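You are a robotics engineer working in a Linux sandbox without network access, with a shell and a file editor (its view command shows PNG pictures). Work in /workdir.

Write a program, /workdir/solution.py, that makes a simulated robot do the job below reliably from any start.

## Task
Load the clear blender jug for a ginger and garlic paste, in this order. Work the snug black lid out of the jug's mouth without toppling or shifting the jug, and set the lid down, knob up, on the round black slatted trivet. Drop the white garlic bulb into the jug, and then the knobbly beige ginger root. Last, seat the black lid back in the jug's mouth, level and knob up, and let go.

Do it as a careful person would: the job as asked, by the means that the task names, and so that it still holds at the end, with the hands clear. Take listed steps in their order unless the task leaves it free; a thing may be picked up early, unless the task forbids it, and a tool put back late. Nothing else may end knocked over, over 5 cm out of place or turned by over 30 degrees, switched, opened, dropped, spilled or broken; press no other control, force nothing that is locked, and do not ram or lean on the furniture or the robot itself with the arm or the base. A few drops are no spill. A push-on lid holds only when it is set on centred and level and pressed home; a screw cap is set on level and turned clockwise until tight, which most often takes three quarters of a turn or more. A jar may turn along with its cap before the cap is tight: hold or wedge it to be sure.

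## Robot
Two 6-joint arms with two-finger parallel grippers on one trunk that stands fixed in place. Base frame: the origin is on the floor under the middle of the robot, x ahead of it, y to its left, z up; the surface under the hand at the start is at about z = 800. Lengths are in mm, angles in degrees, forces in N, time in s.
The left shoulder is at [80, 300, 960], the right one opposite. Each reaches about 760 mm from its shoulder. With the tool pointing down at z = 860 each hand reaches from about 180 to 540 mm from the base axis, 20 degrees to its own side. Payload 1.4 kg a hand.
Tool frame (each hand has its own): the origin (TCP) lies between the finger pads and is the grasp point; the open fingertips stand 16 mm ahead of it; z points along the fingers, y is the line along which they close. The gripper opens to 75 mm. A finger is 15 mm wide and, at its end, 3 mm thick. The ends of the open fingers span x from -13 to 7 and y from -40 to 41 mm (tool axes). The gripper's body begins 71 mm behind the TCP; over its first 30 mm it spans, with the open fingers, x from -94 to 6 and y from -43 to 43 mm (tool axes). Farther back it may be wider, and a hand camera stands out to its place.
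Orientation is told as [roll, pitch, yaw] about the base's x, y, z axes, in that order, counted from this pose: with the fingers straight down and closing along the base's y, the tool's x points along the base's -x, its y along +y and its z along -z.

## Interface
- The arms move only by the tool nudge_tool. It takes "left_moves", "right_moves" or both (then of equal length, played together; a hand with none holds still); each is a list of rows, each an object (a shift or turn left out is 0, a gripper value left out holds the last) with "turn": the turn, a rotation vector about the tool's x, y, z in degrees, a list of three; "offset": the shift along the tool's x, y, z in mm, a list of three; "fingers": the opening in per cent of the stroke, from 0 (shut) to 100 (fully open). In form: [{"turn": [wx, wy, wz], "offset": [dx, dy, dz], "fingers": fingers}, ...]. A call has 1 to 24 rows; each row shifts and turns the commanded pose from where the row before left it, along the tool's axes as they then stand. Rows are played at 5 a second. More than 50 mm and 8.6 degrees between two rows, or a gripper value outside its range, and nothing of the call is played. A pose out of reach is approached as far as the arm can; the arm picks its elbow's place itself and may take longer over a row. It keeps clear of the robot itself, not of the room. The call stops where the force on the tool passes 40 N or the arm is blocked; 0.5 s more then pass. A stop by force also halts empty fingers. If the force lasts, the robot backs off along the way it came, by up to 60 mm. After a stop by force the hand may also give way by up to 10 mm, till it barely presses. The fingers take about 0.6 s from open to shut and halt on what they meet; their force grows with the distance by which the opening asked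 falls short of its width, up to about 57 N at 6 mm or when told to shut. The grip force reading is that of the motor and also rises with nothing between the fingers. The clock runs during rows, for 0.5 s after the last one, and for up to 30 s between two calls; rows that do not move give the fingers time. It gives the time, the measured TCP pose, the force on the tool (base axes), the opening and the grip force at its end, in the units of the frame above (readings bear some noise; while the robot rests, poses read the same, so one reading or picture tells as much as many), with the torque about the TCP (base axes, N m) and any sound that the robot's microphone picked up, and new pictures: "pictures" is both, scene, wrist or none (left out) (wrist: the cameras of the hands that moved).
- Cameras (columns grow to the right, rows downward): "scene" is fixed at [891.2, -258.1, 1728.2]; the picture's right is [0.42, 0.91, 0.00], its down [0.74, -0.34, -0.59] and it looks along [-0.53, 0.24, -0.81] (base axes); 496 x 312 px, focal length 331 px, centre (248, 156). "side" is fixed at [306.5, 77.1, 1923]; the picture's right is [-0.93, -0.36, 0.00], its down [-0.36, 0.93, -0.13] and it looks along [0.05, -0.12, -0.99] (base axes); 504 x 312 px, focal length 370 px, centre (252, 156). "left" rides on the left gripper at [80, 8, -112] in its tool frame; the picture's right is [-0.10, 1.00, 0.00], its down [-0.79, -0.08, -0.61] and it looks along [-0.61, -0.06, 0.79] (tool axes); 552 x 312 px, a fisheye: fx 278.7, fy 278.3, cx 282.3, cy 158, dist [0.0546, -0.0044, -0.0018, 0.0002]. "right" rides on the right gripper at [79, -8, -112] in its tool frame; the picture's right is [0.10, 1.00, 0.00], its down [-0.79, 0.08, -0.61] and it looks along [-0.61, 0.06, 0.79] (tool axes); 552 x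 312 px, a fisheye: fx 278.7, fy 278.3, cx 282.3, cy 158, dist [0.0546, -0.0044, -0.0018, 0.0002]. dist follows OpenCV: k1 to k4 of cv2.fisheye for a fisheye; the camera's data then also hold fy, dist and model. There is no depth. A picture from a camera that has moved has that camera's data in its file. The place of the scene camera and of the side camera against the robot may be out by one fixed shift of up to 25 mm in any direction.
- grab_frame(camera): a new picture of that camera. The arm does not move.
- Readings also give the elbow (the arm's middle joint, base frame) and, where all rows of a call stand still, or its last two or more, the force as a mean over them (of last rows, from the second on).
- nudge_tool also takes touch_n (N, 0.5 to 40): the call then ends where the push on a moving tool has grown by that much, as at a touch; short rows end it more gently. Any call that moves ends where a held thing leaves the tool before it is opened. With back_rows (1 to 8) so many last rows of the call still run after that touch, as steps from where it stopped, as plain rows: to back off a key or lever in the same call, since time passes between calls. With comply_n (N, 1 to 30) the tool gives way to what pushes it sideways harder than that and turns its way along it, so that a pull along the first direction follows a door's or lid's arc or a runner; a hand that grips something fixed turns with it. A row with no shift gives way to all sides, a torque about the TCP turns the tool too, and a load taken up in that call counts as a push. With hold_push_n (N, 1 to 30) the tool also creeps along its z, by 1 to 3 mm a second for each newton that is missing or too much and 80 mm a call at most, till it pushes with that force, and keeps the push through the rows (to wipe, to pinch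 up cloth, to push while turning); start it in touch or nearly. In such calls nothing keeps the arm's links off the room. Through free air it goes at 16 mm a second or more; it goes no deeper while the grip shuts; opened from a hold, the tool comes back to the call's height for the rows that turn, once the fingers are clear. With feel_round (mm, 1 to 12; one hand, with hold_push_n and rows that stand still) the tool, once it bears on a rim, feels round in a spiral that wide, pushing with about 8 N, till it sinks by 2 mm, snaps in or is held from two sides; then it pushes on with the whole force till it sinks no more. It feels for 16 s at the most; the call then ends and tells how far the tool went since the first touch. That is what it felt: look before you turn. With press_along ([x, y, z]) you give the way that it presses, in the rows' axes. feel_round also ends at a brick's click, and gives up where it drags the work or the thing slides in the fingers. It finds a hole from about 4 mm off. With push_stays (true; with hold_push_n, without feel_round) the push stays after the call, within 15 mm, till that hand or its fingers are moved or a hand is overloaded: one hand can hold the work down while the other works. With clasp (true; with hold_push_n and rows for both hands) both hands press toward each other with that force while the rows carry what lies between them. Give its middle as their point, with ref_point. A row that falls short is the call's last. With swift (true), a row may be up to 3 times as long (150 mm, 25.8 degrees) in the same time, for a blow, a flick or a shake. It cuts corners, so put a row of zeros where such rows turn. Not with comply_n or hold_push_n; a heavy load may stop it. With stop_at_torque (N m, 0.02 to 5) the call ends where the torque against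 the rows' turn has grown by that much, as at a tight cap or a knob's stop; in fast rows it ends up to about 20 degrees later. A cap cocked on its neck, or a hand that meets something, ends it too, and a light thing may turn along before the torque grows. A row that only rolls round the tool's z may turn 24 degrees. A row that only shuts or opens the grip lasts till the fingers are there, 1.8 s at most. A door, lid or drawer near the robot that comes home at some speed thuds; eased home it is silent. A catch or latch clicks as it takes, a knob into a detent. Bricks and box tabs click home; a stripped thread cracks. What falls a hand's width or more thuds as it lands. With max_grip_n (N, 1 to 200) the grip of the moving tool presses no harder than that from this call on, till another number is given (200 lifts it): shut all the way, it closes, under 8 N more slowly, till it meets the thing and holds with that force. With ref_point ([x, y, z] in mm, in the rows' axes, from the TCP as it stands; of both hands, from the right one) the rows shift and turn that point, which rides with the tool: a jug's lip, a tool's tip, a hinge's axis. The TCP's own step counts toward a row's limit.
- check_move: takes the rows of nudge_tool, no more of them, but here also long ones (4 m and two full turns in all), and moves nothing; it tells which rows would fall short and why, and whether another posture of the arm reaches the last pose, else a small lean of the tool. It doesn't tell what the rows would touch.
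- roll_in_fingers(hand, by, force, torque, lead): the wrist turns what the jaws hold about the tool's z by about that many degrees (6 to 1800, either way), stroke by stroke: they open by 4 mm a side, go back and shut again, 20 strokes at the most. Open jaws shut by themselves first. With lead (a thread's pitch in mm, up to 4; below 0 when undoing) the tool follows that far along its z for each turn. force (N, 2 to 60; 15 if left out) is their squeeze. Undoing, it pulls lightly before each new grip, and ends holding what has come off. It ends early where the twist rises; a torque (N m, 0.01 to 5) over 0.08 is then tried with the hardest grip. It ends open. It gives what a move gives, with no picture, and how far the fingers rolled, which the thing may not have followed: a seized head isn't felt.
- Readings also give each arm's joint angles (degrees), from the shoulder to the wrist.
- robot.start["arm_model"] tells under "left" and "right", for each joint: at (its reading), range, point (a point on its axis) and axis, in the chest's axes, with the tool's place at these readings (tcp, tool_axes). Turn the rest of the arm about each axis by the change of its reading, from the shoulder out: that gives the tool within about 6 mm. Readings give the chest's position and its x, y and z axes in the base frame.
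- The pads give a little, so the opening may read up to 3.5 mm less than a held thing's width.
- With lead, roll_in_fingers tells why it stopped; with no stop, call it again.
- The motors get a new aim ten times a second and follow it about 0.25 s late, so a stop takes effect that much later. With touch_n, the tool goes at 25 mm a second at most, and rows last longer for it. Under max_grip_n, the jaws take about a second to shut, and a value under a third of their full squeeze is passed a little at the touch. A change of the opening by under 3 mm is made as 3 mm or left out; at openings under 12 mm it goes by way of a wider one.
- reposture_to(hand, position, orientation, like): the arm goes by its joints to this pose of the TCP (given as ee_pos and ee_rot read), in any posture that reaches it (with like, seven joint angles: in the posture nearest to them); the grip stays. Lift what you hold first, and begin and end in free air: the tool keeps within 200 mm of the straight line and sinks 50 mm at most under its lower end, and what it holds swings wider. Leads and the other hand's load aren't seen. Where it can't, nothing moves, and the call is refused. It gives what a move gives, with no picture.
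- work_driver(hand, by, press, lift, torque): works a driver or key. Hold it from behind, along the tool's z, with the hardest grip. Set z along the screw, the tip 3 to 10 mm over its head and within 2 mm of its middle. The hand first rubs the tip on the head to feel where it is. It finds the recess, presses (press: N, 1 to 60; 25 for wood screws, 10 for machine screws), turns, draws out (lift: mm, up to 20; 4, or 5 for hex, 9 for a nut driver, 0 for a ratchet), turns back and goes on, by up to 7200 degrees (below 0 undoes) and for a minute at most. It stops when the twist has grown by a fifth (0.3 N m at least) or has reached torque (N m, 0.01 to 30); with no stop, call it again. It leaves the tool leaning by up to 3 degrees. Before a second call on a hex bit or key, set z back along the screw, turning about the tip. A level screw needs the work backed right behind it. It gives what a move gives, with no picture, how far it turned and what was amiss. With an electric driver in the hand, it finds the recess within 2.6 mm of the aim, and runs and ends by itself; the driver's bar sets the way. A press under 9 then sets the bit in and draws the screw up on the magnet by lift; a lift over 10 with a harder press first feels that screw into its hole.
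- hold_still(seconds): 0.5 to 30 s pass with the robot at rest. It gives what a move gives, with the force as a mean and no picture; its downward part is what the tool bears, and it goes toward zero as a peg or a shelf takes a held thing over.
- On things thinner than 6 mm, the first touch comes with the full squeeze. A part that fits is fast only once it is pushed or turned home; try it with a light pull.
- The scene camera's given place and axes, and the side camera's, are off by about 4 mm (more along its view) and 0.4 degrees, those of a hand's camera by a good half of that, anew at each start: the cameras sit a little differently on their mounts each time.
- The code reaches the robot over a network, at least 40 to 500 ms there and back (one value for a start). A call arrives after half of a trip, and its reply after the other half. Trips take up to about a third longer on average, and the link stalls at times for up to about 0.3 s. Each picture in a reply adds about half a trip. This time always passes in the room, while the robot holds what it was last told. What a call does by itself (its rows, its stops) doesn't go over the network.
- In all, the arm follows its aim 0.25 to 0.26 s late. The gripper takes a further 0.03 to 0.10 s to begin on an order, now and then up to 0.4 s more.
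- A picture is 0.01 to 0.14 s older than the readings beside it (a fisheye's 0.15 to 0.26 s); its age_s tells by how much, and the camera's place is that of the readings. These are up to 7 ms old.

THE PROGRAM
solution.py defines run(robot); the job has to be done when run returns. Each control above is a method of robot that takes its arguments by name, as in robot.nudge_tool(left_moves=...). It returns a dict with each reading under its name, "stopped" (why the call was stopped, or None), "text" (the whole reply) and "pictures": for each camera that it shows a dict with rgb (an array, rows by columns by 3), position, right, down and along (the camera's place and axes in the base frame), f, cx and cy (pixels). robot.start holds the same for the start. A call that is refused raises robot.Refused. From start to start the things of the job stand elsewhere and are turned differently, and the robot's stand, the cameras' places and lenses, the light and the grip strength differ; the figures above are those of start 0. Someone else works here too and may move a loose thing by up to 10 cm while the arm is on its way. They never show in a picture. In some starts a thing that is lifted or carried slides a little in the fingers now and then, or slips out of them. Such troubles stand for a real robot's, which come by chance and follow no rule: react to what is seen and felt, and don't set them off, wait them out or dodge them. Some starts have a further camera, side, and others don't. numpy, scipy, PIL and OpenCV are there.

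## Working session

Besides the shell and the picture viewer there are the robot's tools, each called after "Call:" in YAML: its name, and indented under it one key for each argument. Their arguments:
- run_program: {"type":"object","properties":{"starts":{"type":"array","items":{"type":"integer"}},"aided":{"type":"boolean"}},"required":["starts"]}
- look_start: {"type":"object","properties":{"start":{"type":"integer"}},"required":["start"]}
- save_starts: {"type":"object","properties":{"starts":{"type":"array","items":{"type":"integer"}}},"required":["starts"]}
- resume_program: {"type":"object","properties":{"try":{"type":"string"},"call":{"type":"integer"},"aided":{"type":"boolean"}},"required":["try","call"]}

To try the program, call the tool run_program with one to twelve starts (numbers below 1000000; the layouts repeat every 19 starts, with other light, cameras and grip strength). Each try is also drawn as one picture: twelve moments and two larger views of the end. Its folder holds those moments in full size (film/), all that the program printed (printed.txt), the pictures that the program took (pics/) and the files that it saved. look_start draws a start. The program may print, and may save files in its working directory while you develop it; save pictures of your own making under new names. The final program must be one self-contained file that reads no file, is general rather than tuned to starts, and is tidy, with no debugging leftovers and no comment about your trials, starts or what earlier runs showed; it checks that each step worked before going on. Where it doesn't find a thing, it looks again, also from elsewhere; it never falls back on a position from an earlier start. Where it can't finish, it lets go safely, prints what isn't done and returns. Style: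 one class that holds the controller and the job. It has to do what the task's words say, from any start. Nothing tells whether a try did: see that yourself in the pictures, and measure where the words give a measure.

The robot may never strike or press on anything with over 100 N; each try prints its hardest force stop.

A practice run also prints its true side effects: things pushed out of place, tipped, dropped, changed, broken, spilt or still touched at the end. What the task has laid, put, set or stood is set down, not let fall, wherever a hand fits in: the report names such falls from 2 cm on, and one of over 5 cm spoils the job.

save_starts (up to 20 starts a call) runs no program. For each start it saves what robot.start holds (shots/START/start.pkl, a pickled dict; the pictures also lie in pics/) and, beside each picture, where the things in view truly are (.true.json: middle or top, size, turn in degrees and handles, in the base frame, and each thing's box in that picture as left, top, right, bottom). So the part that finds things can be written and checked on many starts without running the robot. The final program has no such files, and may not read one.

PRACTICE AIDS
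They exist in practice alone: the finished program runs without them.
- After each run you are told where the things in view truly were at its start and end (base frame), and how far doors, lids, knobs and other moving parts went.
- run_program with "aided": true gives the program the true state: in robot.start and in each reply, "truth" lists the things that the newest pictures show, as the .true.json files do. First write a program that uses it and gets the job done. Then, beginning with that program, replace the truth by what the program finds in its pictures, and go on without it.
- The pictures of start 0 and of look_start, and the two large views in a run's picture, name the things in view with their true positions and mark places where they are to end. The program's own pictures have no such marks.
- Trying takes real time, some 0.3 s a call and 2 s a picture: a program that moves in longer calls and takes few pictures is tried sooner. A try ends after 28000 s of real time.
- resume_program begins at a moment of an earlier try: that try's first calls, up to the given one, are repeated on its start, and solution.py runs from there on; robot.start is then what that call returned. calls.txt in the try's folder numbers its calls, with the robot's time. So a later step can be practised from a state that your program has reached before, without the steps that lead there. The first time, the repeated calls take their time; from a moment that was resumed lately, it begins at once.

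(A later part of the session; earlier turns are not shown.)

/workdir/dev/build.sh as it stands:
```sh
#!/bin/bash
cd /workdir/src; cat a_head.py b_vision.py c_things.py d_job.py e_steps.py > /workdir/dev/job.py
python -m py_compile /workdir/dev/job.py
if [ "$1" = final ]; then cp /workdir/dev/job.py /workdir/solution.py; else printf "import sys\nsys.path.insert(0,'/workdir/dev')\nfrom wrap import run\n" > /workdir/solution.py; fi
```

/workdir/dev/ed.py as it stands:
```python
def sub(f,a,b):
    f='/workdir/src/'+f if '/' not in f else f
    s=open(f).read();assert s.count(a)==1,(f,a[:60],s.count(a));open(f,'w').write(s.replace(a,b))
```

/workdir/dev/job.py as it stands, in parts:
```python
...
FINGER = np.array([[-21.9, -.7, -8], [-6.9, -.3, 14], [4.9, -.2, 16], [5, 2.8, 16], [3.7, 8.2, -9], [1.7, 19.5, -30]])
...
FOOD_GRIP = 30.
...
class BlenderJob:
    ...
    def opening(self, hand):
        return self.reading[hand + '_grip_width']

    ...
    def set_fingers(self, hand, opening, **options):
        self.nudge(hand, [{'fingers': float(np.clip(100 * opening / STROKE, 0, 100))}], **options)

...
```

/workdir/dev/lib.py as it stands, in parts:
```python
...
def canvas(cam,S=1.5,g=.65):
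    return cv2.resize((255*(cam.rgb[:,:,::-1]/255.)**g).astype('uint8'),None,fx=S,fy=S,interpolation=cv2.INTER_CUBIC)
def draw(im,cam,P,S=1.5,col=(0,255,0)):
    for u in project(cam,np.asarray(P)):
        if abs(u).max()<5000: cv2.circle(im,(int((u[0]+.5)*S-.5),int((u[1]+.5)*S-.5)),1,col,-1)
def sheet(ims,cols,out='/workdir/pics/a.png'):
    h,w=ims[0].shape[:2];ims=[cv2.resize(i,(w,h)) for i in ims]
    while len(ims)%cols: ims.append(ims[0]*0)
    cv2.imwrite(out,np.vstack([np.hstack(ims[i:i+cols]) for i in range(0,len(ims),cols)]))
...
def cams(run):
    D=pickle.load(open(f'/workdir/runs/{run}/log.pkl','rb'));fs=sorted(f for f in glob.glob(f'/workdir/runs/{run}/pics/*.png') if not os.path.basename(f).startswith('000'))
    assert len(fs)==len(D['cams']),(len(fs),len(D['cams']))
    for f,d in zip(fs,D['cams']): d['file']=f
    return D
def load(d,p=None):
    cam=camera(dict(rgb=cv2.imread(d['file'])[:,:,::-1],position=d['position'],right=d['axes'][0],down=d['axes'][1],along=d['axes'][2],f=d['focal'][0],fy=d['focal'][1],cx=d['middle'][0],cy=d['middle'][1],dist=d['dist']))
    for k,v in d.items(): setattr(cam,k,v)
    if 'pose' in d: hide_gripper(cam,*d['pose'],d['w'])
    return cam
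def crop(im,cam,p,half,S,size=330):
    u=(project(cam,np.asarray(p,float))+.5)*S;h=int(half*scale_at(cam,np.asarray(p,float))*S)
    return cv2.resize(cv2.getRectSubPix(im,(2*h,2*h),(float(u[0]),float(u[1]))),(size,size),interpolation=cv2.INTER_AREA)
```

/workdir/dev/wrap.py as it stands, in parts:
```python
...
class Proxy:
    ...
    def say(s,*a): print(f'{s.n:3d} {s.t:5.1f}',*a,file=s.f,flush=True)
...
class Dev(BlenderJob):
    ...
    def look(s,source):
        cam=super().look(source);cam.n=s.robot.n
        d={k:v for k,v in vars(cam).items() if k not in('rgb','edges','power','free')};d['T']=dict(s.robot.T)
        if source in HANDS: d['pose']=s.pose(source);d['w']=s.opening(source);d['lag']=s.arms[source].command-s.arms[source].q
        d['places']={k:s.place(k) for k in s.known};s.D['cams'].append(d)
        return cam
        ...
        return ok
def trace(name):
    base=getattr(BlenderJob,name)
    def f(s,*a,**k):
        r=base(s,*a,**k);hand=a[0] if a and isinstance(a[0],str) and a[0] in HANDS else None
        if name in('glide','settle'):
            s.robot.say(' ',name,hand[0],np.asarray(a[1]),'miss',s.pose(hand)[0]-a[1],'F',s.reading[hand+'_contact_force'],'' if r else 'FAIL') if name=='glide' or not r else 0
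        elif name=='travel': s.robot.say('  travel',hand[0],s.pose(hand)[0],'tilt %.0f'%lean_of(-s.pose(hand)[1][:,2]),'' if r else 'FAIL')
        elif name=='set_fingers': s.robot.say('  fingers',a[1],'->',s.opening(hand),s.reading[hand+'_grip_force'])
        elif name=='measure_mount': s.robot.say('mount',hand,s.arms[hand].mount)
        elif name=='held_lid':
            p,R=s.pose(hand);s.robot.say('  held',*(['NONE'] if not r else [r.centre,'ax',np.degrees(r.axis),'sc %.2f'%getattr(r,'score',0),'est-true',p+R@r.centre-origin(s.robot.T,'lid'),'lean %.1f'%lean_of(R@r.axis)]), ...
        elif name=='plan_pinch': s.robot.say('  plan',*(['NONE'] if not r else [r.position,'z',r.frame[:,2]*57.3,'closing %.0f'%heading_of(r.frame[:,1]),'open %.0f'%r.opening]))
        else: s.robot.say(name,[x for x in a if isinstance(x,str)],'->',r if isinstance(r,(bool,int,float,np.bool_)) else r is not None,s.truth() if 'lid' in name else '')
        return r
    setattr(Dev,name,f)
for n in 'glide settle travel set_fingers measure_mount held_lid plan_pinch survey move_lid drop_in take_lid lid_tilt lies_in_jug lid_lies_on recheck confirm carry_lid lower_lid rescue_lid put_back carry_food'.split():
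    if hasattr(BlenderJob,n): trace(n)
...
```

Call:
run_program:
  starts: [14,0,3,5,9,18]
  aided: true

```text
start 14: the program ran to its end; ended at 316 s after 154 calls; force stops 0; side effects: none; picture: runs/011_start14/film.png
truly, at the start (base frame, mm): blender lid middle [630.0, 0.0, 1012.0], turned -90.0 degrees; trivet middle [546.0, 217.0, 809.0], turned -163.0 degrees; garlic bulb middle [487.0, -217.0, 821.0], turned 124.0 degrees; blender jug middle [630.0, -25.0, 903.0], turned -90.0 degrees; ginger root middle [579.0, -302.0, 815.0], turned 104.0 degrees; sponge middle [710.0, -500.0, 816.0]; right burner knob middle [807.0, -294.0, 868.0], turned to 0.0 degrees (shut 0.0, open 180.0); husk bowl middle [550.0, 700.0, 818.0], turned -90.0 degrees
truly, at the end (base frame, mm): blender lid middle [629.0, 1.0, 1012.0], turned -90.0 degrees; trivet middle [546.0, 217.0, 809.0], turned -163.0 degrees; garlic bulb middle [644.0, 24.0, 850.0], turned 150.0 degrees; blender jug middle [630.0, -25.0, 903.0], turned -90.0 degrees; ginger root middle [619.0, 2.0, 857.0], turned -141.0 degrees
truly, parts that move: right burner knob turns from 0 (shut) to 180 (open) degrees: 0 at the start, 0 to 0 on the way, 0 at the end; left burner knob turns from 0 (shut) to 180 (open) degrees: 0 at the start, 0 to 0 on the way, 0 at the end
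The jug is loaded and closed.

start 0: the program ran to its end; ended at 256 s after 159 calls; force stops 0; side effects: none; picture: runs/011_start0/film.png
truly, at the start (base frame, mm): blender lid middle [494.0, -55.0, 1012.0], turned 166.0 degrees; trivet middle [441.0, 241.0, 809.0], turned 95.0 degrees; garlic bulb middle [457.0, -279.0, 821.0], turned -48.0 degrees; blender jug middle [470.0, -49.0, 903.0], turned 166.0 degrees; ginger root middle [565.0, -227.0, 815.0], turned -26.0 degrees; seed husk middle [504.0, 634.0, 808.0], turned 10.0 degrees; right burner knob middle [757.0, -344.0, 868.0], turned to 0.0 degrees (shut 0.0, open 180.0); husk bowl middle [500.0, 650.0, 818.0], turned -90.0 degrees; sponge middle [660.0, -550.0, 816.0]; seed husk middle [482.0, 656.0, 808.0], turned 80.0 degrees; seed husk middle [512.0, 664.0, 808.0], turned -70.0 degrees; jackfruit seed middle [678.0, 565.0, 811.0], turned -47.0 degrees; jackfruit seed middle [700.0, 573.0, 812.0], turned 0.0 degrees; jackfruit seed middle [713.0, 558.0, 810.0], turned -7.0 degrees; jackfruit seed middle [688.0, 595.0, 811.0], turned -76.0 degrees; jackfruit seed middle [671.0, 621.0, 811.0], turned 59.0 degrees
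truly, at the end (base frame, mm): blender lid middle [491.0, -53.0, 1012.0], turned 167.0 degrees; trivet middle [441.0, 241.0, 809.0], turned 95.0 degrees; garlic bulb middle [527.0, -49.0, 847.0], turned -16.0 degrees; blender jug middle [470.0, -49.0, 903.0], turned 166.0 degrees; ginger root middle [495.0, -74.0, 854.0], turned -5.0 degrees; husk bowl middle [500.0, 650.0, 818.0], turned -90.0 degrees
truly, parts that move: right burner knob turns from 0 (shut) to 180 (open) degrees: 0 at the start, 0 to 0 on the way, 0 at the end; left burner knob turns from 0 (shut) to 180 (open) degrees: 0 at the start, 0 to 0 on the way, 0 at the end; right vessel cupboard door turns from 0 (shut) to 108 (open) degrees: 0 at the start, 0 to 0 on the way, 0 at the end
The jug is loaded and closed.

start 3: the program ran to its end; ended at 257 s after 146 calls; force stops 0; side effects: none; picture: runs/011_start3/film.png
truly, at the start (base frame, mm): blender lid middle [530.0, 0.0, 1012.0], turned -90.0 degrees; trivet middle [456.0, 255.0, 809.0], turned -27.0 degrees; garlic bulb middle [375.0, -36.0, 821.0], turned 73.0 degrees; blender jug middle [530.0, -25.0, 903.0], turned -90.0 degrees; ginger root middle [485.0, -327.0, 815.0], turned 37.0 degrees; sponge middle [610.0, -500.0, 816.0]; right burner knob middle [707.0, -294.0, 868.0], turned to 0.0 degrees (shut 0.0, open 180.0); seed husk middle [454.0, 684.0, 808.0], turned 10.0 degrees; left burner knob middle [707.0, 50.0, 868.0], turned to 0.0 degrees (shut 0.0, open 180.0); chilli middle [780.0, 400.0, 816.0], turned -20.0 degrees; husk bowl middle [450.0, 700.0, 818.0], turned -90.0 degrees; seed husk middle [432.0, 706.0, 808.0], turned 80.0 degrees; jackfruit seed middle [650.0, 623.0, 812.0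], turned 0.0 degrees; seed husk middle [462.0, 714.0, 808.0], turned -70.0 degrees; chilli middle [795.0, 435.0, 816.0], turned -14.0 degrees; jackfruit seed bowl middle [660.0, 645.0, 825.0], turned -90.0 degrees
truly, at the end (base frame, mm): blender lid middle [530.0, 0.0, 1012.0], turned -90.0 degrees; trivet middle [456.0, 255.0, 809.0], turned -27.0 degrees; garlic bulb middle [539.0, 27.0, 849.0], turned 16.0 degrees; blender jug middle [530.0, -25.0, 903.0], turned -90.0 degrees; ginger root middle [522.0, -25.0, 855.0], turned 16.0 degrees; sponge middle [610.0, -500.0, 816.0]; seed husk middle [454.0, 684.0, 808.0], turned 10.0 degrees; husk bowl middle [450.0, 700.0, 818.0], turned -90.0 degrees; seed husk middle [432.0, 706.0, 808.0], turned 80.0 degrees
truly, parts that move: right burner knob turns from 0 (shut) to 180 (open) degrees: 0 at the start, 0 to 0 on the way, 0 at the end; left burner knob turns from 0 (shut) to 180 (open) degrees: 0 at the start, 0 to 0 on the way, 0 at the end; right vessel cupboard door turns from 0 (shut) to 108 (open) degrees: 0 at the start, 0 to 0 on the way, 0 at the end
The jug is loaded and closed.

start 5: the program ran to its end; ended at 274 s after 160 calls; force stops 0; side effects: none; picture: runs/011_start5/film.png
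truly, at the start (base frame, mm): blender lid middle [566.0, -36.0, 1012.0], turned -101.0 degrees; trivet middle [630.0, 291.0, 809.0], turned 10.0 degrees; garlic bulb middle [454.0, -318.0, 821.0], turned 30.0 degrees; blender jug middle [561.0, -61.0, 903.0], turned -101.0 degrees; ginger root middle [593.0, -330.0, 815.0], turned -57.0 degrees; husk bowl middle [550.0, 650.0, 818.0], turned -90.0 degrees; seed husk middle [532.0, 656.0, 808.0], turned 80.0 degrees; sponge middle [710.0, -550.0, 816.0]; seed husk middle [562.0, 664.0, 808.0], turned -70.0 degrees; right burner knob middle [807.0, -344.0, 868.0], turned to 0.0 degrees (shut 0.0, open 180.0); jackfruit seed middle [728.0, 565.0, 811.0], turned -47.0 degrees
truly, at the end (base frame, mm): blender lid middle [565.0, -34.0, 1012.0], turned -104.0 degrees; trivet middle [630.0, 291.0, 809.0], turned 10.0 degrees; garlic bulb middle [589.0, -21.0, 849.0], turned 90.0 degrees; blender jug middle [561.0, -61.0, 903.0], turned -101.0 degrees; ginger root middle [565.0, -47.0, 850.0], turned -10.0 degrees
truly, parts that move: right burner knob turns from 0 (shut) to 180 (open) degrees: 0 at the start, 0 to 0 on the way, 0 at the end; left burner knob turns from 0 (shut) to 180 (open) degrees: 0 at the start, 0 to 0 on the way, 0 at the end
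The jug is loaded and closed.

start 9: the program ran to its end; ended at 257 s after 160 calls; force stops 0; side effects: none; picture: runs/011_start9/film.png
truly, at the start (base frame, mm): blender lid middle [526.0, 52.0, 1012.0], turned -164.0 degrees; trivet middle [507.0, 340.0, 809.0], turned -168.0 degrees; garlic bulb middle [536.0, -117.0, 821.0], turned -104.0 degrees; blender jug middle [502.0, 45.0, 903.0], turned -164.0 degrees; ginger root middle [633.0, -205.0, 815.0], turned 47.0 degrees; sponge middle [710.0, -450.0, 816.0]; right burner knob middle [807.0, -244.0, 868.0], turned to 0.0 degrees (shut 0.0, open 180.0)
truly, at the end (base frame, mm): blender lid middle [523.0, 54.0, 1012.0], turned -164.0 degrees; trivet middle [507.0, 340.0, 809.0], turned -168.0 degrees; garlic bulb middle [551.0, 24.0, 850.0], turned -118.0 degrees; blender jug middle [502.0, 45.0, 903.0], turned -164.0 degrees; ginger root middle [503.0, 73.0, 854.0], turned 59.0 degrees
truly, parts that move: right burner knob turns from 0 (shut) to 180 (open) degrees: 0 at the start, 0 to 0 on the way, 0 at the end; left burner knob turns from 0 (shut) to 180 (open) degrees: 0 at the start, 0 to 0 on the way, 0 at the end; right vessel cupboard door turns from 0 (shut) to 108 (open) degrees: 0 at the start, 0 to 0 on the way, 0 at the end
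The jug is loaded and closed.

start 18: the program ran to its end; ended at 342 s after 175 calls; force stops 0; side effects: none; picture: runs/011_start18/film.png
truly, at the start (base frame, mm): blender lid middle [522.0, -57.0, 1012.0], turned 147.0 degrees; trivet middle [647.0, 339.0, 809.0], turned 24.0 degrees; garlic bulb middle [507.0, -260.0, 821.0], turned 110.0 degrees; blender jug middle [501.0, -44.0, 903.0], turned 147.0 degrees; ginger root middle [647.0, -261.0, 815.0], turned -54.0 degrees; sponge middle [710.0, -500.0, 816.0]; right burner knob middle [807.0, -294.0, 868.0], turned to 0.0 degrees (shut 0.0, open 180.0); husk bowl middle [550.0, 700.0, 818.0], turned -90.0 degrees; seed husk middle [532.0, 706.0, 808.0], turned 80.0 degrees
truly, at the end (base frame, mm): blender lid middle [520.0, -55.0, 1012.0], turned 155.0 degrees; trivet middle [647.0, 339.0, 809.0], turned 24.0 degrees; garlic bulb middle [549.0, -61.0, 848.0], turned 113.0 degrees; blender jug middle [501.0, -44.0, 903.0], turned 147.0 degrees; ginger root middle [513.0, -67.0, 850.0], turned -48.0 degrees
truly, parts that move: right burner knob turns from 0 (shut) to 180 (open) degrees: 0 at the start, 0 to 0 on the way, 0 at the end; left burner knob turns from 0 (shut) to 180 (open) degrees: 0 at the start, 0 to 0 on the way, 0 at the end
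The jug is loaded and closed.
```

```bash
cd /workdir/dev; python s.py 011
```

```text
011_start0 159 256.2 END cpu 12 e | +l +t t50 50.7 +l +g 44.0 +g 0.0 +g 31.8 t50 50.7 +l | 80:thud 102:put_back 102:drop_in[ginger] 119:thud |  True lid:[ 491 -53 1004.6]/0 jug:[ 494.3 -55 1005.5]/0
011_start14 154 315.3 END cpu 17 e | +l +t t64 51.0 +l +g 43.3 +g 29.7 t64 +l +l t66 50.8 +l | 52:confirm[trivet] 82:thud 103:thud 117:take_lid[left] 117:move_lid[jug] |  True lid:[ 629 1 1004.6]/0 jug:[ 630 0 1005.5]/0
011_start18 175 342.0 END cpu 17 e | +l +t t52 50.7 +l +g 43.2 +g 33.3 t52 50.3 +l | 82:thud 88:lies_in_jug[garlic] 134:thud |  True lid:[ 520 -55 1004.6]/0 jug:[ 522 -57.6 1005.5]/0
011_start3 146 257.3 END cpu 10 e | +l +t t48 51.2 +l +g 43.9 +g 28.4 t48 50.8 +l | 80:thud 106:thud |  True lid:[ 530 0 1004.6]/0 jug:[ 530 0 1005.5]/0
011_start5 160 274.4 END cpu 12 e | +l +t t58 50.5 +l +g 42.9 +g 0.0 +g 29.0 t58 50.2 +l | 83:thud 100:put_back 100:drop_in[ginger] |  True lid:[ 565 -34 1004.6]/0 jug:[ 565.8 -36.5 1005.5]/0
011_start9 160 257.0 END cpu 12 e | +l +t t42 49.5 +l +g 43.3 +g 26.1 28.5 t42 49.5 +l | 80:thud 95:STOP 98:put_back 98:drop_in[ginger] 116:thud |  True lid:[ 523 54 1004.6]/0 jug:[ 526 51.9 1005.5]/0
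```

```bash
cd /workdir/runs; p(){ awk -v a=$2 -v b=$3 '$1>=a && $1<=b' $1/log.txt | cut -c1-175; echo; }; p 011_start0 86 116; p 011_start5 88 112; p 011_start9 86 100; p 011_start14 106 126
```

```text
 86 132.8 lies_in_jug ['garlic'] -> True 
 86 132.8 drop_in ['garlic'] -> True 
 87 136.2   travel l [ 301.4  399.7 1089.7] tilt 25 
 90 139.2   travel r [ 473.6 -272.   938.2] tilt 27 
 91 140.1   see ginger right sc 0.95 d 300 raw-true [12.9  1.7  0. ] lean 0.0 est-true [12.9  1.7  0. ] NEW 
 91 140.1   plan [ 554.9 -231.1  830.5] z [ 10.1  25.  -50.6] closing 90 open 75
 92 143.5   travel r [ 551.6 -249.9  909. ] tilt 28 
 93 144.3   see ginger right sc 0.92 d 226 raw-true [12.8  2.1  0. ] lean 0.0 est-true [12.9  1.9  0. ] 
 93 144.3   plan [ 554.8 -231.5  830.6] z [ 10.1  25.  -50.6] closing 90 open 75
 94 145.4   fingers 75.0 -> 75.1 0.0
 95 147.0   glide r [ 551.4 -239.9  867. ] miss [-0.2 -0.3  0.4] F [-4.1, 0.9, 1.0] 
 96 148.9   glide r [ 554.8 -231.5  830.6] miss [-1.3 -1.9  4.7] F [3.1, -2.1, 6.3] 
 97 150.2   glide r [ 554.8 -231.5  830.6] miss [-1.4 -2.   4.7] F [2.4, -2.4, 5.3] 
 98 151.4   glide r [ 554.8 -231.5  830.6] miss [-0.7 -1.9  5. ] F [0.8, -2.1, 4.3] 
 99 152.6   glide r [ 554.8 -231.5  830.6] miss [-1.2 -1.9  4.7] F [-4.4, -2.4, 4.9] 
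100 156.2   fingers 0 -> 0.0 13.3
101 157.9   fingers 75.0 -> 74.0 0.0
102 160.1   glide r [ 547.5 -226.4  896.5] miss [ 0.  -1.3 -2.9] F [1.3, 0.2, -3.2] 
102 160.1 put_back ['right'] -> False 
102 160.1 drop_in ['ginger'] -> False 
103 162.6   travel r [ 475.3 -269.1  940.1] tilt 27 
104 163.4   see ginger right sc 0.80 d 239 raw-true [15.7  1.7  0. ] lean 0.0 est-true [15.7  1.7  0. ] NEW 
104 163.4   plan [ 496.2 -249.3  823.4] z [ -1.1  11.9 -56. ] closing 35 open 75
105 167.3   travel r [ 498.4 -258.5  900.6] tilt 12 
106 168.1   see ginger right sc 0.95 d 215 raw-true [12.2  0.9  0. ] lean 0.0 est-true [13.5  1.1  0.1] 
106 168.1   plan [ 476.3 -239.4  820. ] z [  0.    0.  -57.3] closing 54 open 75
107 170.2   travel r [ 476.8 -238.6  892.1] tilt 0 
108 171.0   see ginger right sc 0.89 d 215 raw-true [11.3  2.   0. ] lean 0.0 est-true [12.8  1.2  0. ] 
108 171.0   plan [ 475.  -243.6  820. ] z [  0.    0.  -57.3] closing 60 open 70
109 172.2   fingers 69.51104591084152 -> 69.6 0.1
110 173.8   glide r [ 475.  -243.6  857.5] miss [-0.9 -0.6 -1.9] F [-1.0, 1.2, 1.1] 
111 175.7   glide r [ 475.  -243.6  820. ] miss [-0.7  0.1 -0.3] F [-5.0, -0.6, 1.9] 
112 178.1   fingers 0 -> 31.8 27.5
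113 180.3   glide r [ 475.  -243.6  895. ] miss [-0.4 -0.7 -1.9] F [-0.6, -0.6, -2.2] 
114 185.8   travel r [ 508.8  -53.4 1091.7] tilt 43 
115 185.8   see jug scene sc 0.75 d 995 raw-true [16.4  0.5  8.6] lean 0.0 est-true [13.   1.3 -0.2] handle 160(166.0) 0.79/0.55
115 185.8 confirm ['jug'] -> True 
115 185.8 recheck ['jug'] -> True 
116 187.6   glide r [ 486.1  -63.8 1059.6] miss [-0.7 -0.7 -5.4] F [9.7, 5.2, 2.9] 

 90 148.6   travel r [ 517.7 -336.   954.6] tilt 19 
 91 149.5   see ginger right sc 0.88 d 285 raw-true [ -2.6 -14.    0. ] lean 0.0 est-true [ -2.6 -14.    0. ] NEW 
 91 149.5   plan [ 573.5 -324.   820.8] z [ 13.5 -13.1 -54.1] closing 46 open 67
 92 152.2   travel r [ 565.6 -316.4  895.7] tilt 19 
 93 153.2   see ginger right sc 0.91 d 212 raw-true [-6.1 -7.4  0. ] lean 0.0 est-true [ -3.  -12.4  -0.1] 
 93 153.2   plan [ 574.4 -326.8  820.8] z [ 13.5 -13.  -54.1] closing 46 open 70
 94 154.5   fingers 70.35119430806746 -> 70.0 0.1
 95 156.2   glide r [ 569.9 -322.5  857.8] miss [-0.1 -0.1  0.5] F [-2.4, 1.8, 2.1] 
 96 158.1   glide r [ 574.4 -326.8  820.8] miss [1.  1.2 4.6] F [-0.2, 0.4, 3.0] 
 97 159.4   glide r [ 574.4 -326.8  820.8] miss [-0.5  0.9 -1.6] F [-7.8, 0.2, -0.1] 
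 98 162.9   fingers 0 -> 0.0 28.6
 99 164.3   fingers 75.0 -> 74.9 0.0
100 166.8   glide r [ 563.3 -323.4  882.6] miss [ 0.8  0.7 -2.8] F [-1.9, 0.1, -2.8] 
100 166.8 put_back ['right'] -> False 
100 166.8 drop_in ['ginger'] -> False 
101 169.3   travel r [ 497.1 -334.9  951.8] tilt 19 
102 170.2   see ginger right sc 0.93 d 274 raw-true [ -3.4 -14.8   0. ] lean 0.0 est-true [ -3.4 -14.8   0. ] NEW 
102 170.2   plan [ 535.7 -369.3  822.1] z [  4.9  -1.  -57.1] closing 18 open 75
103 173.9   travel r [ 534.  -368.4  900.1] tilt 5 
104 174.8   see ginger right sc 0.94 d 221 raw-true [ -6.  -12.3   0. ] lean 0.0 est-true [ -4.6 -13.6   0. ] 
104 174.8   plan [ 531.5 -369.1  821.8] z [  4.9  -1.  -57.1] closing 18 open 69
105 175.9   fingers 69.37413268727767 -> 69.0 0.1
106 177.6   glide r [ 529.9 -368.8  859.3] miss [-0.9 -0.3 -4.8] F [6.9, -1.3, -0.1] 
107 178.7   glide r [ 529.9 -368.8  859.3] miss [-0.2  0.4 -1.9] F [5.2, -1.1, 0.1] 
108 180.7   glide r [ 531.5 -369.1  821.8] miss [ 0.6 -0.7  0.4] F [0.7, -0.1, 1.5] 
109 183.3   fingers 0 -> 29.0 25.1
110 185.8   glide r [ 528.3 -368.5  896.7] miss [ 0.4  0.5 -1.6] F [-2.2, 0.6, -2.3] 
112 193.4   travel r [ 573.7  -42.1 1092.2] tilt 54 

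 87 136.3   travel r [ 541.5 -217.2  956.2] tilt 19 
 88 137.1   see ginger right sc 0.85 d 300 raw-true [3.4 3.8 0. ] lean 0.0 est-true [3.4 3.8 0. ] NEW 
 88 137.1   plan [ 642.3 -189.2  821.7] z [ 25.6  16.5 -48.5] closing 128 open 75
 89 139.8   travel r [ 626.3 -199.5  898.7] tilt 33 
 90 140.6   see ginger right sc 0.78 d 193 raw-true [9.8 8.4 0. ] lean 0.0 est-true [5.3 5.1 0.1] 
 90 140.6   plan [ 637.  -202.2  820.5] z [ 29.6  17.2 -45.9] closing 118 open 75
 91 141.6   fingers 75.0 -> 74.5 0.0
 92 143.6   glide r [ 626.8 -208.1  856.1] miss [-1.2  0.2 -5. ] F [13.0, 1.7, -0.6] 
 93 144.7   glide r [ 626.8 -208.1  856.1] miss [-0.4 -1.1 -1.7] F [5.5, 1.1, -1.0] 
 94 146.5   glide r [ 637.  -202.2  820.5] miss [ 0.1 -1.3  2.2] F [-5.1, -2.7, 0.7] 
 95 148.6 STOPPED nudge_tool stopped in row 1 (right hand): the held thing left the tool; the commanded pose is now the measured one
 95 148.6   fingers 0 -> 26.1 0.9
 96 150.9   glide r [ 616.6 -214.1  891.7] miss [-3.3  0.4 -8. ] F [7.6, 1.8, -0.4] 
 97 152.7   fingers 75.0 -> 74.9 0.1
 98 155.0   glide r [ 594.9 -223.7  940.6] miss [-0.3  0.4 -8.1] F [-2.8, 0.1, -3.1] 
 98 155.0 put_back ['right'] -> False 
 98 155.0 drop_in ['ginger'] -> False 
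100 157.9   travel r [ 546.4 -215.9  955. ] tilt 19 

106 219.2 lies_in_jug ['ginger'] -> True 
106 219.2 drop_in ['ginger'] -> True 
107 222.9   travel r [ 297.7 -399.1 1090.2] tilt 25 
108 226.6   travel l [ 471.1   81.8 1018.7] tilt 32 
109 227.8   see jug left sc 0.40 d 374 raw-true [-8.5 -1.6 13.3] lean 0.0 est-true [ 6.9 -8.5 -0. ] handle -90(-90.0) 1.92/0.88
110 230.5   travel l [477.7 228.  984.4] tilt 11 
111 231.7   see lid left sc 0.50 d 295 raw-true [ 6.  -0.8  3.6] lean 3.1 est-true [ 8.7 -5.1  0.9] 
111 231.7 lid_tilt ['left'] -> 64 lid:[542  220  829.6]/0 jug:[ 630     0  1005.5]/0
112 235.3   travel l [466.7 229.2 906. ] tilt 64 
113 236.5   see lid left sc 0.51 d 224 raw-true [ 9.6 -5.7  2.9] lean 0.5 est-true [ 8.3 -4.9  1. ] 
114 238.7   glide l [503.9 223.1 882.4] miss [-1.1 -0.4 -1.6] F [-5.9, 1.0, 2.1] 
115 239.8   see lid left sc 0.53 d 181 raw-true [ 6.4 -6.7  0.9] lean 1.4 est-true [ 8.1 -5.3  1.1] 
116 241.8   glide l [527.2 218.7 865.9] miss [0.6 0.6 0.2] F [-3.3, 0.6, 2.2] 
117 243.0   see lid left sc 0.44 d 114 raw-true [-33.6  -0.4   1.3] lean 1.3 est-true [-33.9  -0.2   0.6] NEW 
117 243.0 take_lid ['left'] -> False lid:[542  220  829.6]/0 jug:[ 630     0  1005.5]/0
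117 243.0 move_lid ['jug'] -> False lid:[542  220  829.6]/0 jug:[ 630     0  1005.5]/0
118 246.2   travel l [ 470.7   80.1 1015.5] tilt 32 
119 247.3   see jug left sc 0.41 d 361 raw-true [-14.    2.8  22.9] lean 0.0 est-true [  7.4 -10.2  -0. ] handle -90(-90.0) 1.92/0.89
120 250.2   travel l [433.7 232.1 971.1] tilt 9 
121 251.4   see lid left sc 0.51 d 316 raw-true [ 5.8 -4.3  0.2] lean 1.6 est-true [ 6.9 -4.8  0.4] NEW 
121 251.4 lid_tilt ['left'] -> 66 lid:[542  220  829.6]/0 jug:[ 630     0  1005.5]/0
122 255.4   travel l [463.9 230.1 906.5] tilt 66 
123 256.6   see lid left sc 0.56 d 225 raw-true [10.  -3.2  2.1] lean 0.7 est-true [ 7.9 -4.2  0.7] 
124 258.7   glide l [503.1 223.8 881.6] miss [ 0.1 -0.3  0.3] F [-2.5, 1.6, 3.7] 
125 259.9   see lid left sc 0.55 d 179 raw-true [ 6.8 -5.1  0.5] lean 1.4 est-true [ 7.7 -4.7  0.7] 
126 261.9   glide l [526.3 219.3 865.1] miss [ 0.2 -0.   2. ] F [-3.6, 1.2, 2.3] 
```

```bash
cd /workdir/dev; python - <<'E'
from ed import sub
sub('/workdir/dev/wrap.py',"def trace(name):","""    def set_fingers(s,hand,opening,**k):
        food=k.get('max_grip_n')==FOOD_GRIP and SNAP
        if food: s.look(hand);s.D['cams'][-1]['tag']='pre'
        super().set_fingers(hand,opening,**k)
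        if food: s.look(hand);s.D['cams'][-1]['tag']='post'
        s.robot.say('  fingers',round(opening),'->',s.opening(hand),s.reading[hand+'_grip_force'])
SNAP=True
def trace(name):""")
sub('/workdir/dev/wrap.py',"travel set_fingers measure_mount","travel measure_mount")
E
cat > p2.py <<'E'
from lib import *
ims=[]
for run in sys.argv[1:]:
  D=cams(run)
  for d in D['cams']:
    if d.get('tag') and 'ginger' in d['places']:
        cam=load(d);p,R=d['pose'];S=2;im=canvas(cam,S,.6)
        for sg in (1,-1): draw(im,cam,p+((FINGER+[0,d['w']/2,0])*[1,sg,1])@R.T,S)
        c=crop(im,cam,p,75,S,330);cv2.putText(c,'%s %s w%.0f'%(run[4:],d['tag'],d['w']),(3,15),0,.5,(0,255,255));ims.append(c)
sheet(ims[:24],6)
E
./build.sh
```

```text
(no output)
```

Call:
run_program:
  starts: [0,5,9]
  aided: true

```text
start 0: the program ran to its end; ended at 237 s after 151 calls; force stops 0; side effects: none; picture: runs/012_start0/film.png
truly, at the start (base frame, mm): blender lid middle [494.0, -55.0, 1012.0], turned 166.0 degrees; trivet middle [441.0, 241.0, 809.0], turned 95.0 degrees; garlic bulb middle [457.0, -279.0, 821.0], turned -48.0 degrees; blender jug middle [470.0, -49.0, 903.0], turned 166.0 degrees; ginger root middle [565.0, -227.0, 815.0], turned -26.0 degrees; seed husk middle [504.0, 634.0, 808.0], turned 10.0 degrees; right burner knob middle [757.0, -344.0, 868.0], turned to 0.0 degrees (shut 0.0, open 180.0); husk bowl middle [500.0, 650.0, 818.0], turned -90.0 degrees; sponge middle [660.0, -550.0, 816.0]; seed husk middle [482.0, 656.0, 808.0], turned 80.0 degrees; seed husk middle [512.0, 664.0, 808.0], turned -70.0 degrees; jackfruit seed middle [678.0, 565.0, 811.0], turned -47.0 degrees; jackfruit seed middle [700.0, 573.0, 812.0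], turned 0.0 degrees; jackfruit seed middle [713.0, 558.0, 810.0], turned -7.0 degrees; jackfruit seed middle [688.0, 595.0, 811.0], turned -76.0 degrees; jackfruit seed middle [671.0, 621.0, 811.0], turned 59.0 degrees
truly, at the end (base frame, mm): blender lid middle [495.0, -55.0, 1012.0], turned 166.0 degrees; trivet middle [441.0, 241.0, 809.0], turned 95.0 degrees; garlic bulb middle [530.0, -44.0, 846.0], turned -47.0 degrees; blender jug middle [470.0, -49.0, 903.0], turned 166.0 degrees; ginger root middle [483.0, -44.0, 851.0], turned 32.0 degrees; husk bowl middle [500.0, 650.0, 818.0], turned -90.0 degrees
truly, parts that move: right burner knob turns from 0 (shut) to 180 (open) degrees: 0 at the start, 0 to 0 on the way, 0 at the end; left burner knob turns from 0 (shut) to 180 (open) degrees: 0 at the start, 0 to 0 on the way, 0 at the end
The jug is loaded and closed.

start 5: the program ran to its end; ended at 309 s after 175 calls; force stops 0; side effects: none; picture: runs/012_start5/film.png
truly, at the start (base frame, mm): blender lid middle [566.0, -36.0, 1012.0], turned -101.0 degrees; trivet middle [630.0, 291.0, 809.0], turned 10.0 degrees; garlic bulb middle [454.0, -318.0, 821.0], turned 30.0 degrees; blender jug middle [561.0, -61.0, 903.0], turned -101.0 degrees; ginger root middle [593.0, -330.0, 815.0], turned -57.0 degrees; husk bowl middle [550.0, 650.0, 818.0], turned -90.0 degrees; seed husk middle [532.0, 656.0, 808.0], turned 80.0 degrees; sponge middle [710.0, -550.0, 816.0]; seed husk middle [562.0, 664.0, 808.0], turned -70.0 degrees; right burner knob middle [807.0, -344.0, 868.0], turned to 0.0 degrees (shut 0.0, open 180.0); jackfruit seed middle [728.0, 565.0, 811.0], turned -47.0 degrees
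truly, at the end (base frame, mm): blender lid middle [564.0, -34.0, 1012.0], turned -109.0 degrees; trivet middle [630.0, 291.0, 809.0], turned 10.0 degrees; garlic bulb middle [589.0, -55.0, 847.0], turned 97.0 degrees; blender jug middle [561.0, -60.0, 903.0], turned -101.0 degrees; ginger root middle [567.0, -15.0, 849.0], turned -10.0 degrees
truly, parts that move: right burner knob turns from 0 (shut) to 180 (open) degrees: 0 at the start, 0 to 0 on the way, 0 at the end; left burner knob turns from 0 (shut) to 180 (open) degrees: 0 at the start, 0 to 0 on the way, 0 at the end
The jug is loaded and closed.

start 9: the program ran to its end; ended at 388 s after 244 calls; force stops 0; side effects: none; picture: runs/012_start9/film.png
truly, at the start (base frame, mm): blender lid middle [526.0, 52.0, 1012.0], turned -164.0 degrees; trivet middle [507.0, 340.0, 809.0], turned -168.0 degrees; garlic bulb middle [536.0, -117.0, 821.0], turned -104.0 degrees; blender jug middle [502.0, 45.0, 903.0], turned -164.0 degrees; ginger root middle [633.0, -205.0, 815.0], turned 47.0 degrees; sponge middle [710.0, -450.0, 816.0]; right burner knob middle [807.0, -244.0, 868.0], turned to 0.0 degrees (shut 0.0, open 180.0)
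truly, at the end (base frame, mm): blender lid middle [528.0, 53.0, 1012.0], turned -164.0 degrees; trivet middle [507.0, 340.0, 809.0], turned -168.0 degrees; garlic bulb middle [554.0, 45.0, 848.0], turned -69.0 degrees; blender jug middle [502.0, 45.0, 903.0], turned -164.0 degrees; ginger root middle [509.0, 56.0, 848.0], turned 70.0 degrees
truly, parts that move: right burner knob turns from 0 (shut) to 180 (open) degrees: 0 at the start, 0 to 0 on the way, 0 at the end; left burner knob turns from 0 (shut) to 180 (open) degrees: 0 at the start, 0 to 0 on the way, 0 at the end; right vessel cupboard door turns from 0 (shut) to 108 (open) degrees: 0 at the start, 0 to 0 on the way, 0 at the end
The jug is loaded and closed.
```

```bash
cd /workdir/dev; python s.py 012; python p2.py 012_start0 012_start5 012_start9
```

```text
012_start0 151 237.2 END cpu 11 e | +l +t t50 50.7 +l +g 44.0 +g 21.1 t50 50.7 +l | 81:thud 110:thud |  True lid:[ 495 -55 1004.6]/0 jug:[ 494.3 -55 1005.5]/0
012_start5 175 308.8 END cpu 25 e | +l +t t58 50.5 +l +g 42.9 +g 29.0 t58 50.2 +l t58 49.5 +l | 84:thud 107:thud 131:STOP 131:glideFAIL 134:take_lid[left] 134:move_lid[jug] |  True lid:[ 564 -34 1004.6]/0 jug:[ 565.8 -35.5 1005.5]/0
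012_start9 244 387.7 END cpu 23 e | +l +t t42 49.5 +l +g 43.7 +g 0.0 +g 28.9 57.7 t42 49.5 +l t48 +l 49.5 +l | 81:thud 87:lies_in_jug[garlic] 131:put_back 131:drop_in[ginger] 144:STOP 144:glideFAIL 146:glideFAIL 146:put_back 146:drop_in[ginger] 165:thud 205:lid_lies_on[left,jug] 205:move_lid[jug] |  True lid:[ 528 53 1004.6]/0 jug:[ 526 51.9 1005.5]/0
```

View /workdir/pics/a.png

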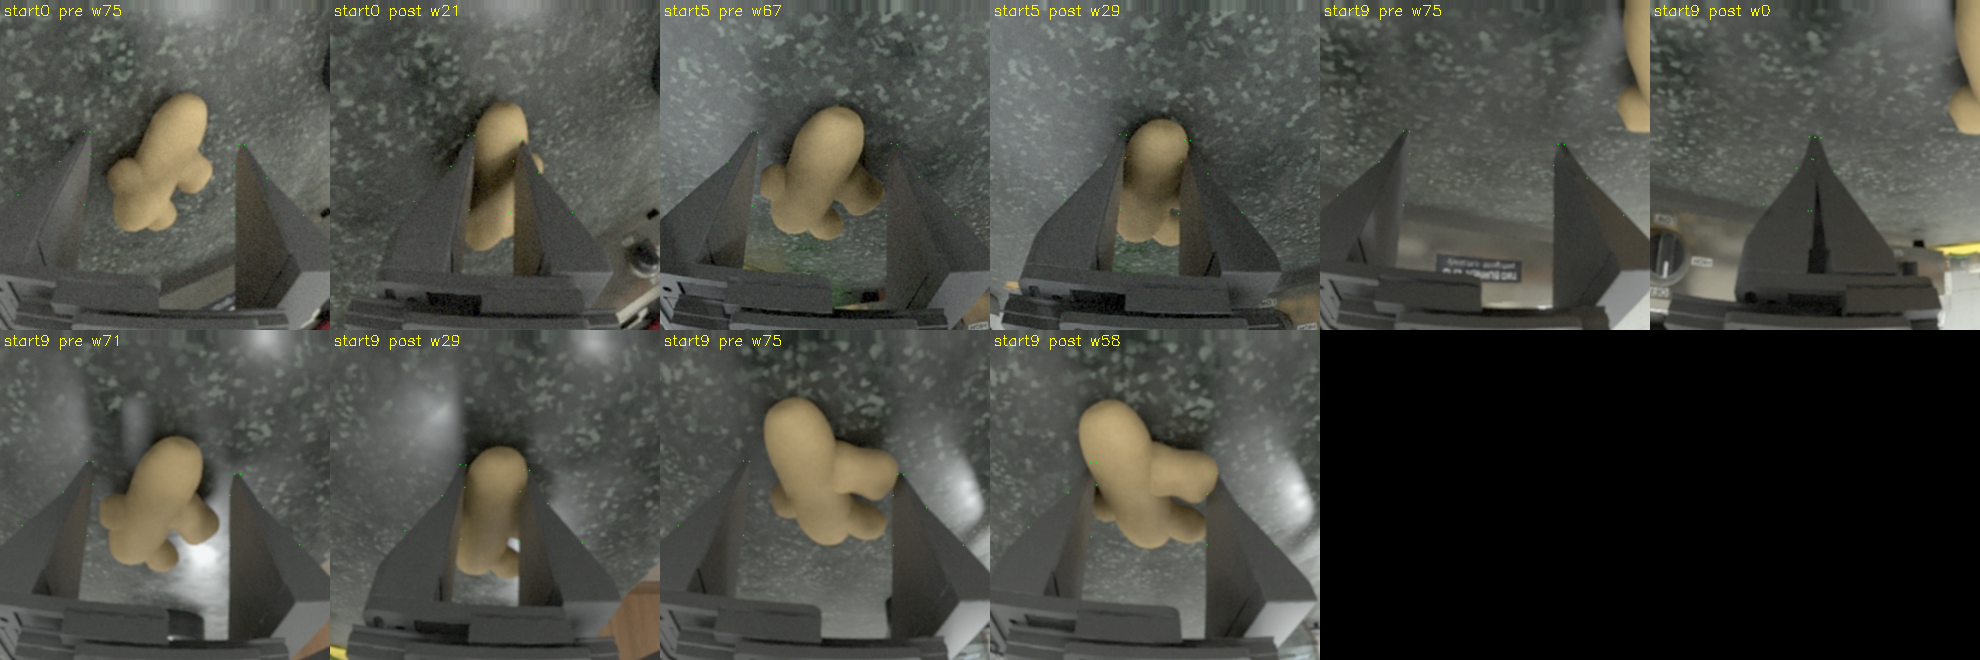

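```bash
cd /workdir/runs; p(){ awk -v a=$2 -v b=$3 '$1>=a && $1<=b' $1/log.txt | cut -c1-185; echo; }; p 012_start5 126 141; p 012_start9 120 128;  p 012_start9 141 149; p 012_start9 183 215
```

```text
126 212.7   glide l [629.6 288.2 857.7] miss [ 1.5 -0.5  1.7] F [-4.6, -0.1, 1.3] 
127 214.0   glide l [629.6 288.2 857.7] miss [1.5 1.4 1.8] F [5.2, -0.6, 0.7] 
128 215.7   fingers 0 -> 50.2 56.2
129 216.6   held [17.9 -0.2 24.5] ax [-48.3  -0.4 -30.9] sc 0.53 est-true [14.8 -5.2  0.8] lean 1.1 lid:[628  293  830.6]/0 jug:[ 565.8  -35.5 1005.5]/0
130 219.4   glide l [631.3 288.3 879.5] miss [-1.1  0.4 -4.4] F [-1.8, -0.1, -4.6] 
131 221.7 STOPPED nudge_tool stopped in row 6 (left hand): the held thing left the tool; the commanded pose is now the measured one
131 221.7   glide l [631.3 288.3 907.5] miss [ 4.6 -0.1  7.4] F [-0.2, 0.2, 0.0] FAIL
132 224.7   glide l [631.3 288.3 859.5] miss [ 5.3 -0.3 12.8] F [0.3, 0.1, 4.2] 
133 226.0   fingers 75 -> 74.9 0.1
134 228.3   glide l [603.5 289.7 914.6] miss [-0.8  0.  -2.5] F [4.7, -0.3, -0.4] 
134 228.3 take_lid ['left'] -> False lid:[628  297  829.6]/0 jug:[ 565.8  -35.5 1005.5]/0
134 228.3 move_lid ['jug'] -> False lid:[628  297  829.6]/0 jug:[ 565.8  -35.5 1005.5]/0
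136 232.4   travel l [ 442.3   48.8 1038.2] tilt 24 
137 233.4   see jug left sc 0.42 d 377 raw-true [ 0.2 -0.1 15.4] lean 0.0 est-true [12.3 -7.3  0.1] handle -100(-101.0) 2.13/0.76
138 237.1   travel l [ 299.4  400.  1089.3] tilt 25 
141 242.4   travel l [547.5 290.2 968.9] tilt 19 

120 190.8   travel r [ 540.8 -216.8  956.2] tilt 19 
121 191.7   see ginger right sc 0.85 d 301 raw-true [3.2 3.2 0. ] lean 0.0 est-true [3.2 3.2 0. ] NEW 
121 191.7   plan [ 642.1 -189.9  821.7] z [ 25.6  16.5 -48.5] closing 128 open 75
122 194.3   travel r [ 628.7 -201.   903.5] tilt 34 
123 195.1   see ginger right sc 0.65 d 196 raw-true [10.6  9.8  0. ] lean 0.0 est-true [5.  5.  0.1] 
123 195.1   plan [ 638.  -202.6  820.3] z [ 25.6  16.5 -48.5] closing 123 open 75
124 196.1   fingers 75 -> 74.9 0.0
125 197.8   glide r [ 629.3 -208.2  856.4] miss [-2.2 -0.3 -2.8] F [-10.9, -0.4, 0.1] 
126 199.6   glide r [ 638.  -202.6  820.3] miss [-0.  -1.1  2.8] F [-3.5, -1.6, 0.0] 

143 228.3   fingers 0 -> 28.9 26.3
144 231.8 STOPPED nudge_tool stopped in row 9 (right hand): the held thing left the tool; the commanded pose is now the measured one
144 231.8   glide r [ 548.8 -210.7  896. ] miss [-0.4  2.4 -5.8] F [4.1, 1.3, 1.3] FAIL
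145 233.9   fingers 75 -> 74.9 0.2
146 235.5   glide r [ 547.6 -215.7  954.3] miss [  1.5   4.9 -36.8] F [-12.5, -2.2, -2.1] FAIL
146 235.5 put_back ['right'] -> False 
146 235.5 drop_in ['ginger'] -> False 
148 240.1   travel r [ 480.6 -198.5  962.6] tilt 10 
149 240.9   see ginger right sc 0.92 d 286 raw-true [3.9 5.8 0. ] lean 0.0 est-true [11.4 19.4  0.3] 
149 240.9   plan [ 549.1 -182.3  821.1] z [  6.9  13.7 -55.2] closing 151 open 75

183 297.2   fingers 0 -> 49.5 59.1
184 298.0   held [11.1 -0.  30.2] ax [-36.6  -0.2 -44.1] sc 0.54 est-true [-1.  10.8 -0.4] lean 2.4 lid:[512  341  830.6]/0 jug:[ 526    51.9 1005.5]/0
185 300.7   glide l [499.1 350.4 880. ] miss [-3.5 -0.1 -3.4] F [0.6, -0.3, -3.9] 
186 302.5   glide l [499.1 350.4 908. ] miss [-3.5 -1.  -1.9] F [1.2, -0.1, -3.0] 
186 302.5 take_lid ['left'] -> True lid:[507  341  875.6]/1 jug:[ 526    51.9 1005.5]/0
187 304.0   glide l [446.7 344.  908.3] miss [-4.6 -0.4 -2.5] F [5.5, 0.5, -0.1] 
188 306.2   glide l [ 446.7  344.  1083.3] miss [-2.5 -2.2 -1. ] F [-2.9, -0.2, -2.0] 
189 309.3   glide l [ 519.4   61.8 1083.9] miss [-1.5 -3.   0.3] F [-8.3, 4.7, -7.1] 
189 309.3 carry_lid ['left'] -> True lid:[ 522    51  1052.6]/3 jug:[ 526    51.9 1005.5]/0
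190 309.3   see jug scene sc 0.60 d 1064 raw-true [4.5 2.3 6.1] lean 0.0 est-true [2.8 4.9 0.1] handle -165(-164.0) 2.53/0.67
190 309.3 confirm ['jug'] -> True 
190 309.3 recheck ['jug'] -> True 
191 310.9   glide l [ 519.4   61.8 1064. ] miss [-1.6 -0.3 -6.1] F [7.0, -4.7, 3.9] 
192 312.2   glide l [ 519.4   61.8 1064. ] miss [-1.3  0.1 -3.3] F [8.1, -4.9, 4.4] 
193 313.3   glide l [ 519.4   61.8 1064. ] miss [0.  0.3 0.4] F [-0.8, -0.2, -1.1] 
194 314.1   held [10.1 -0.3 34. ] ax [-35.5  -0.1 -45. ] sc 0.62 est-true [8.6 3.6 0.3] lean 1.4 lid:[ 523    52  1031.6]/2 jug:[ 526    51.9 1005.5]/0
195 315.8   glide l [ 517.4   63.2 1055.5] miss [-0.3 -1.6 -0.2] F [-5.6, 4.6, -3.9] 
196 316.8   glide l [ 517.4   63.2 1055.5] miss [-0.7  1.1  0.6] F [-5.4, 3.8, -5.5] 
197 318.1   glide l [ 517.4   63.2 1055.5] miss [-0.5  0.3 -1.5] F [1.5, -0.4, 0.0] 
198 319.3   glide l [ 517.4   63.2 1055.5] miss [-0.7  0.7 -4.7] F [4.2, -3.1, 1.4] 
199 321.1   glide l [ 517.4   63.2 1038.5] miss [-1.6 -0.4  8. ] F [5.2, -2.3, 5.5] 
200 322.8   glide l [ 517.4   63.2 1038.5] miss [-1.9 -0.3  6.2] F [-4.3, 3.8, 2.1] 
202 324.8   fingers 75 -> 74.9 0.1
203 327.2   glide l [ 495.2   72.3 1103.2] miss [-0.1  0.4 -0. ] F [-2.2, 0.6, -1.5] 
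203 327.2 lower_lid ['left'] -> True lid:[ 521    54  1011.6]/5 jug:[ 526    51.9 1005.5]/0
204 328.6   glide l [ 487.1   78.4 1061.4] miss [-2.1  0.5 -4.6] F [8.9, -5.5, 5.8] 
205 329.4   see lid left sc 0.45 d 198 raw-true [ 4.9  2.7 -0. ] lean 3.1 est-true [ 4.9  2.7 -0. ] NEW 
205 329.4 lid_lies_on ['left', 'jug'] -> False lid:[ 521    54  1011.6]/5 jug:[ 526    51.9 1005.5]/0
205 329.4 move_lid ['jug'] -> False lid:[ 521    54  1011.6]/5 jug:[ 526    51.9 1005.5]/0
206 331.7   travel l [ 381.8  132.1 1036.8] tilt 23 
207 332.6   see jug left sc 0.40 d 366 raw-true [-17.5  14.6  25.4] lean 0.0 est-true [2.9 4.9 0.2] handle -165(-164.0) 2.56/0.78
208 334.7   travel l [ 376.8  136.8 1128.9] tilt 39 
209 335.5   see lid left sc 0.56 d 336 raw-true [1.5 6.1 0.2] lean 5.9 est-true [ 4.4  4.  -0.5] 
209 335.5 lid_tilt ['left'] -> 48 lid:[ 521    54  1011.6]/5 jug:[ 526    51.9 1005.5]/0
210 337.6   travel l [ 454.7   93.6 1089.5] tilt 42 
211 338.4   see lid left sc 0.58 d 238 raw-true [ 3.4  7.2 -0. ] lean 5.7 est-true [ 3.9  4.9 -0.3] 
212 340.0   glide l [ 489.8   79.3 1066.5] miss [-1.8  0.9 -1.7] F [-4.6, 1.1, -2.1] 
213 340.9   see lid left sc 0.41 d 211 raw-true [13.7 -4.5 -5.9] lean 4.5 est-true [ 7.3  3.  -2. ] 
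214 343.9   glide l [ 511.    69.  1047.3] miss [-2.1  0.7 -4. ] F [5.5, -3.1, 3.0] 
215 344.7   see lid left sc 0.44 d 169 raw-true [ 8.9  8.2 -1.1] lean 1.0 est-true [8.7 8.2 0.1] NEW handle 40(-164.0) 0.07/0.07
```

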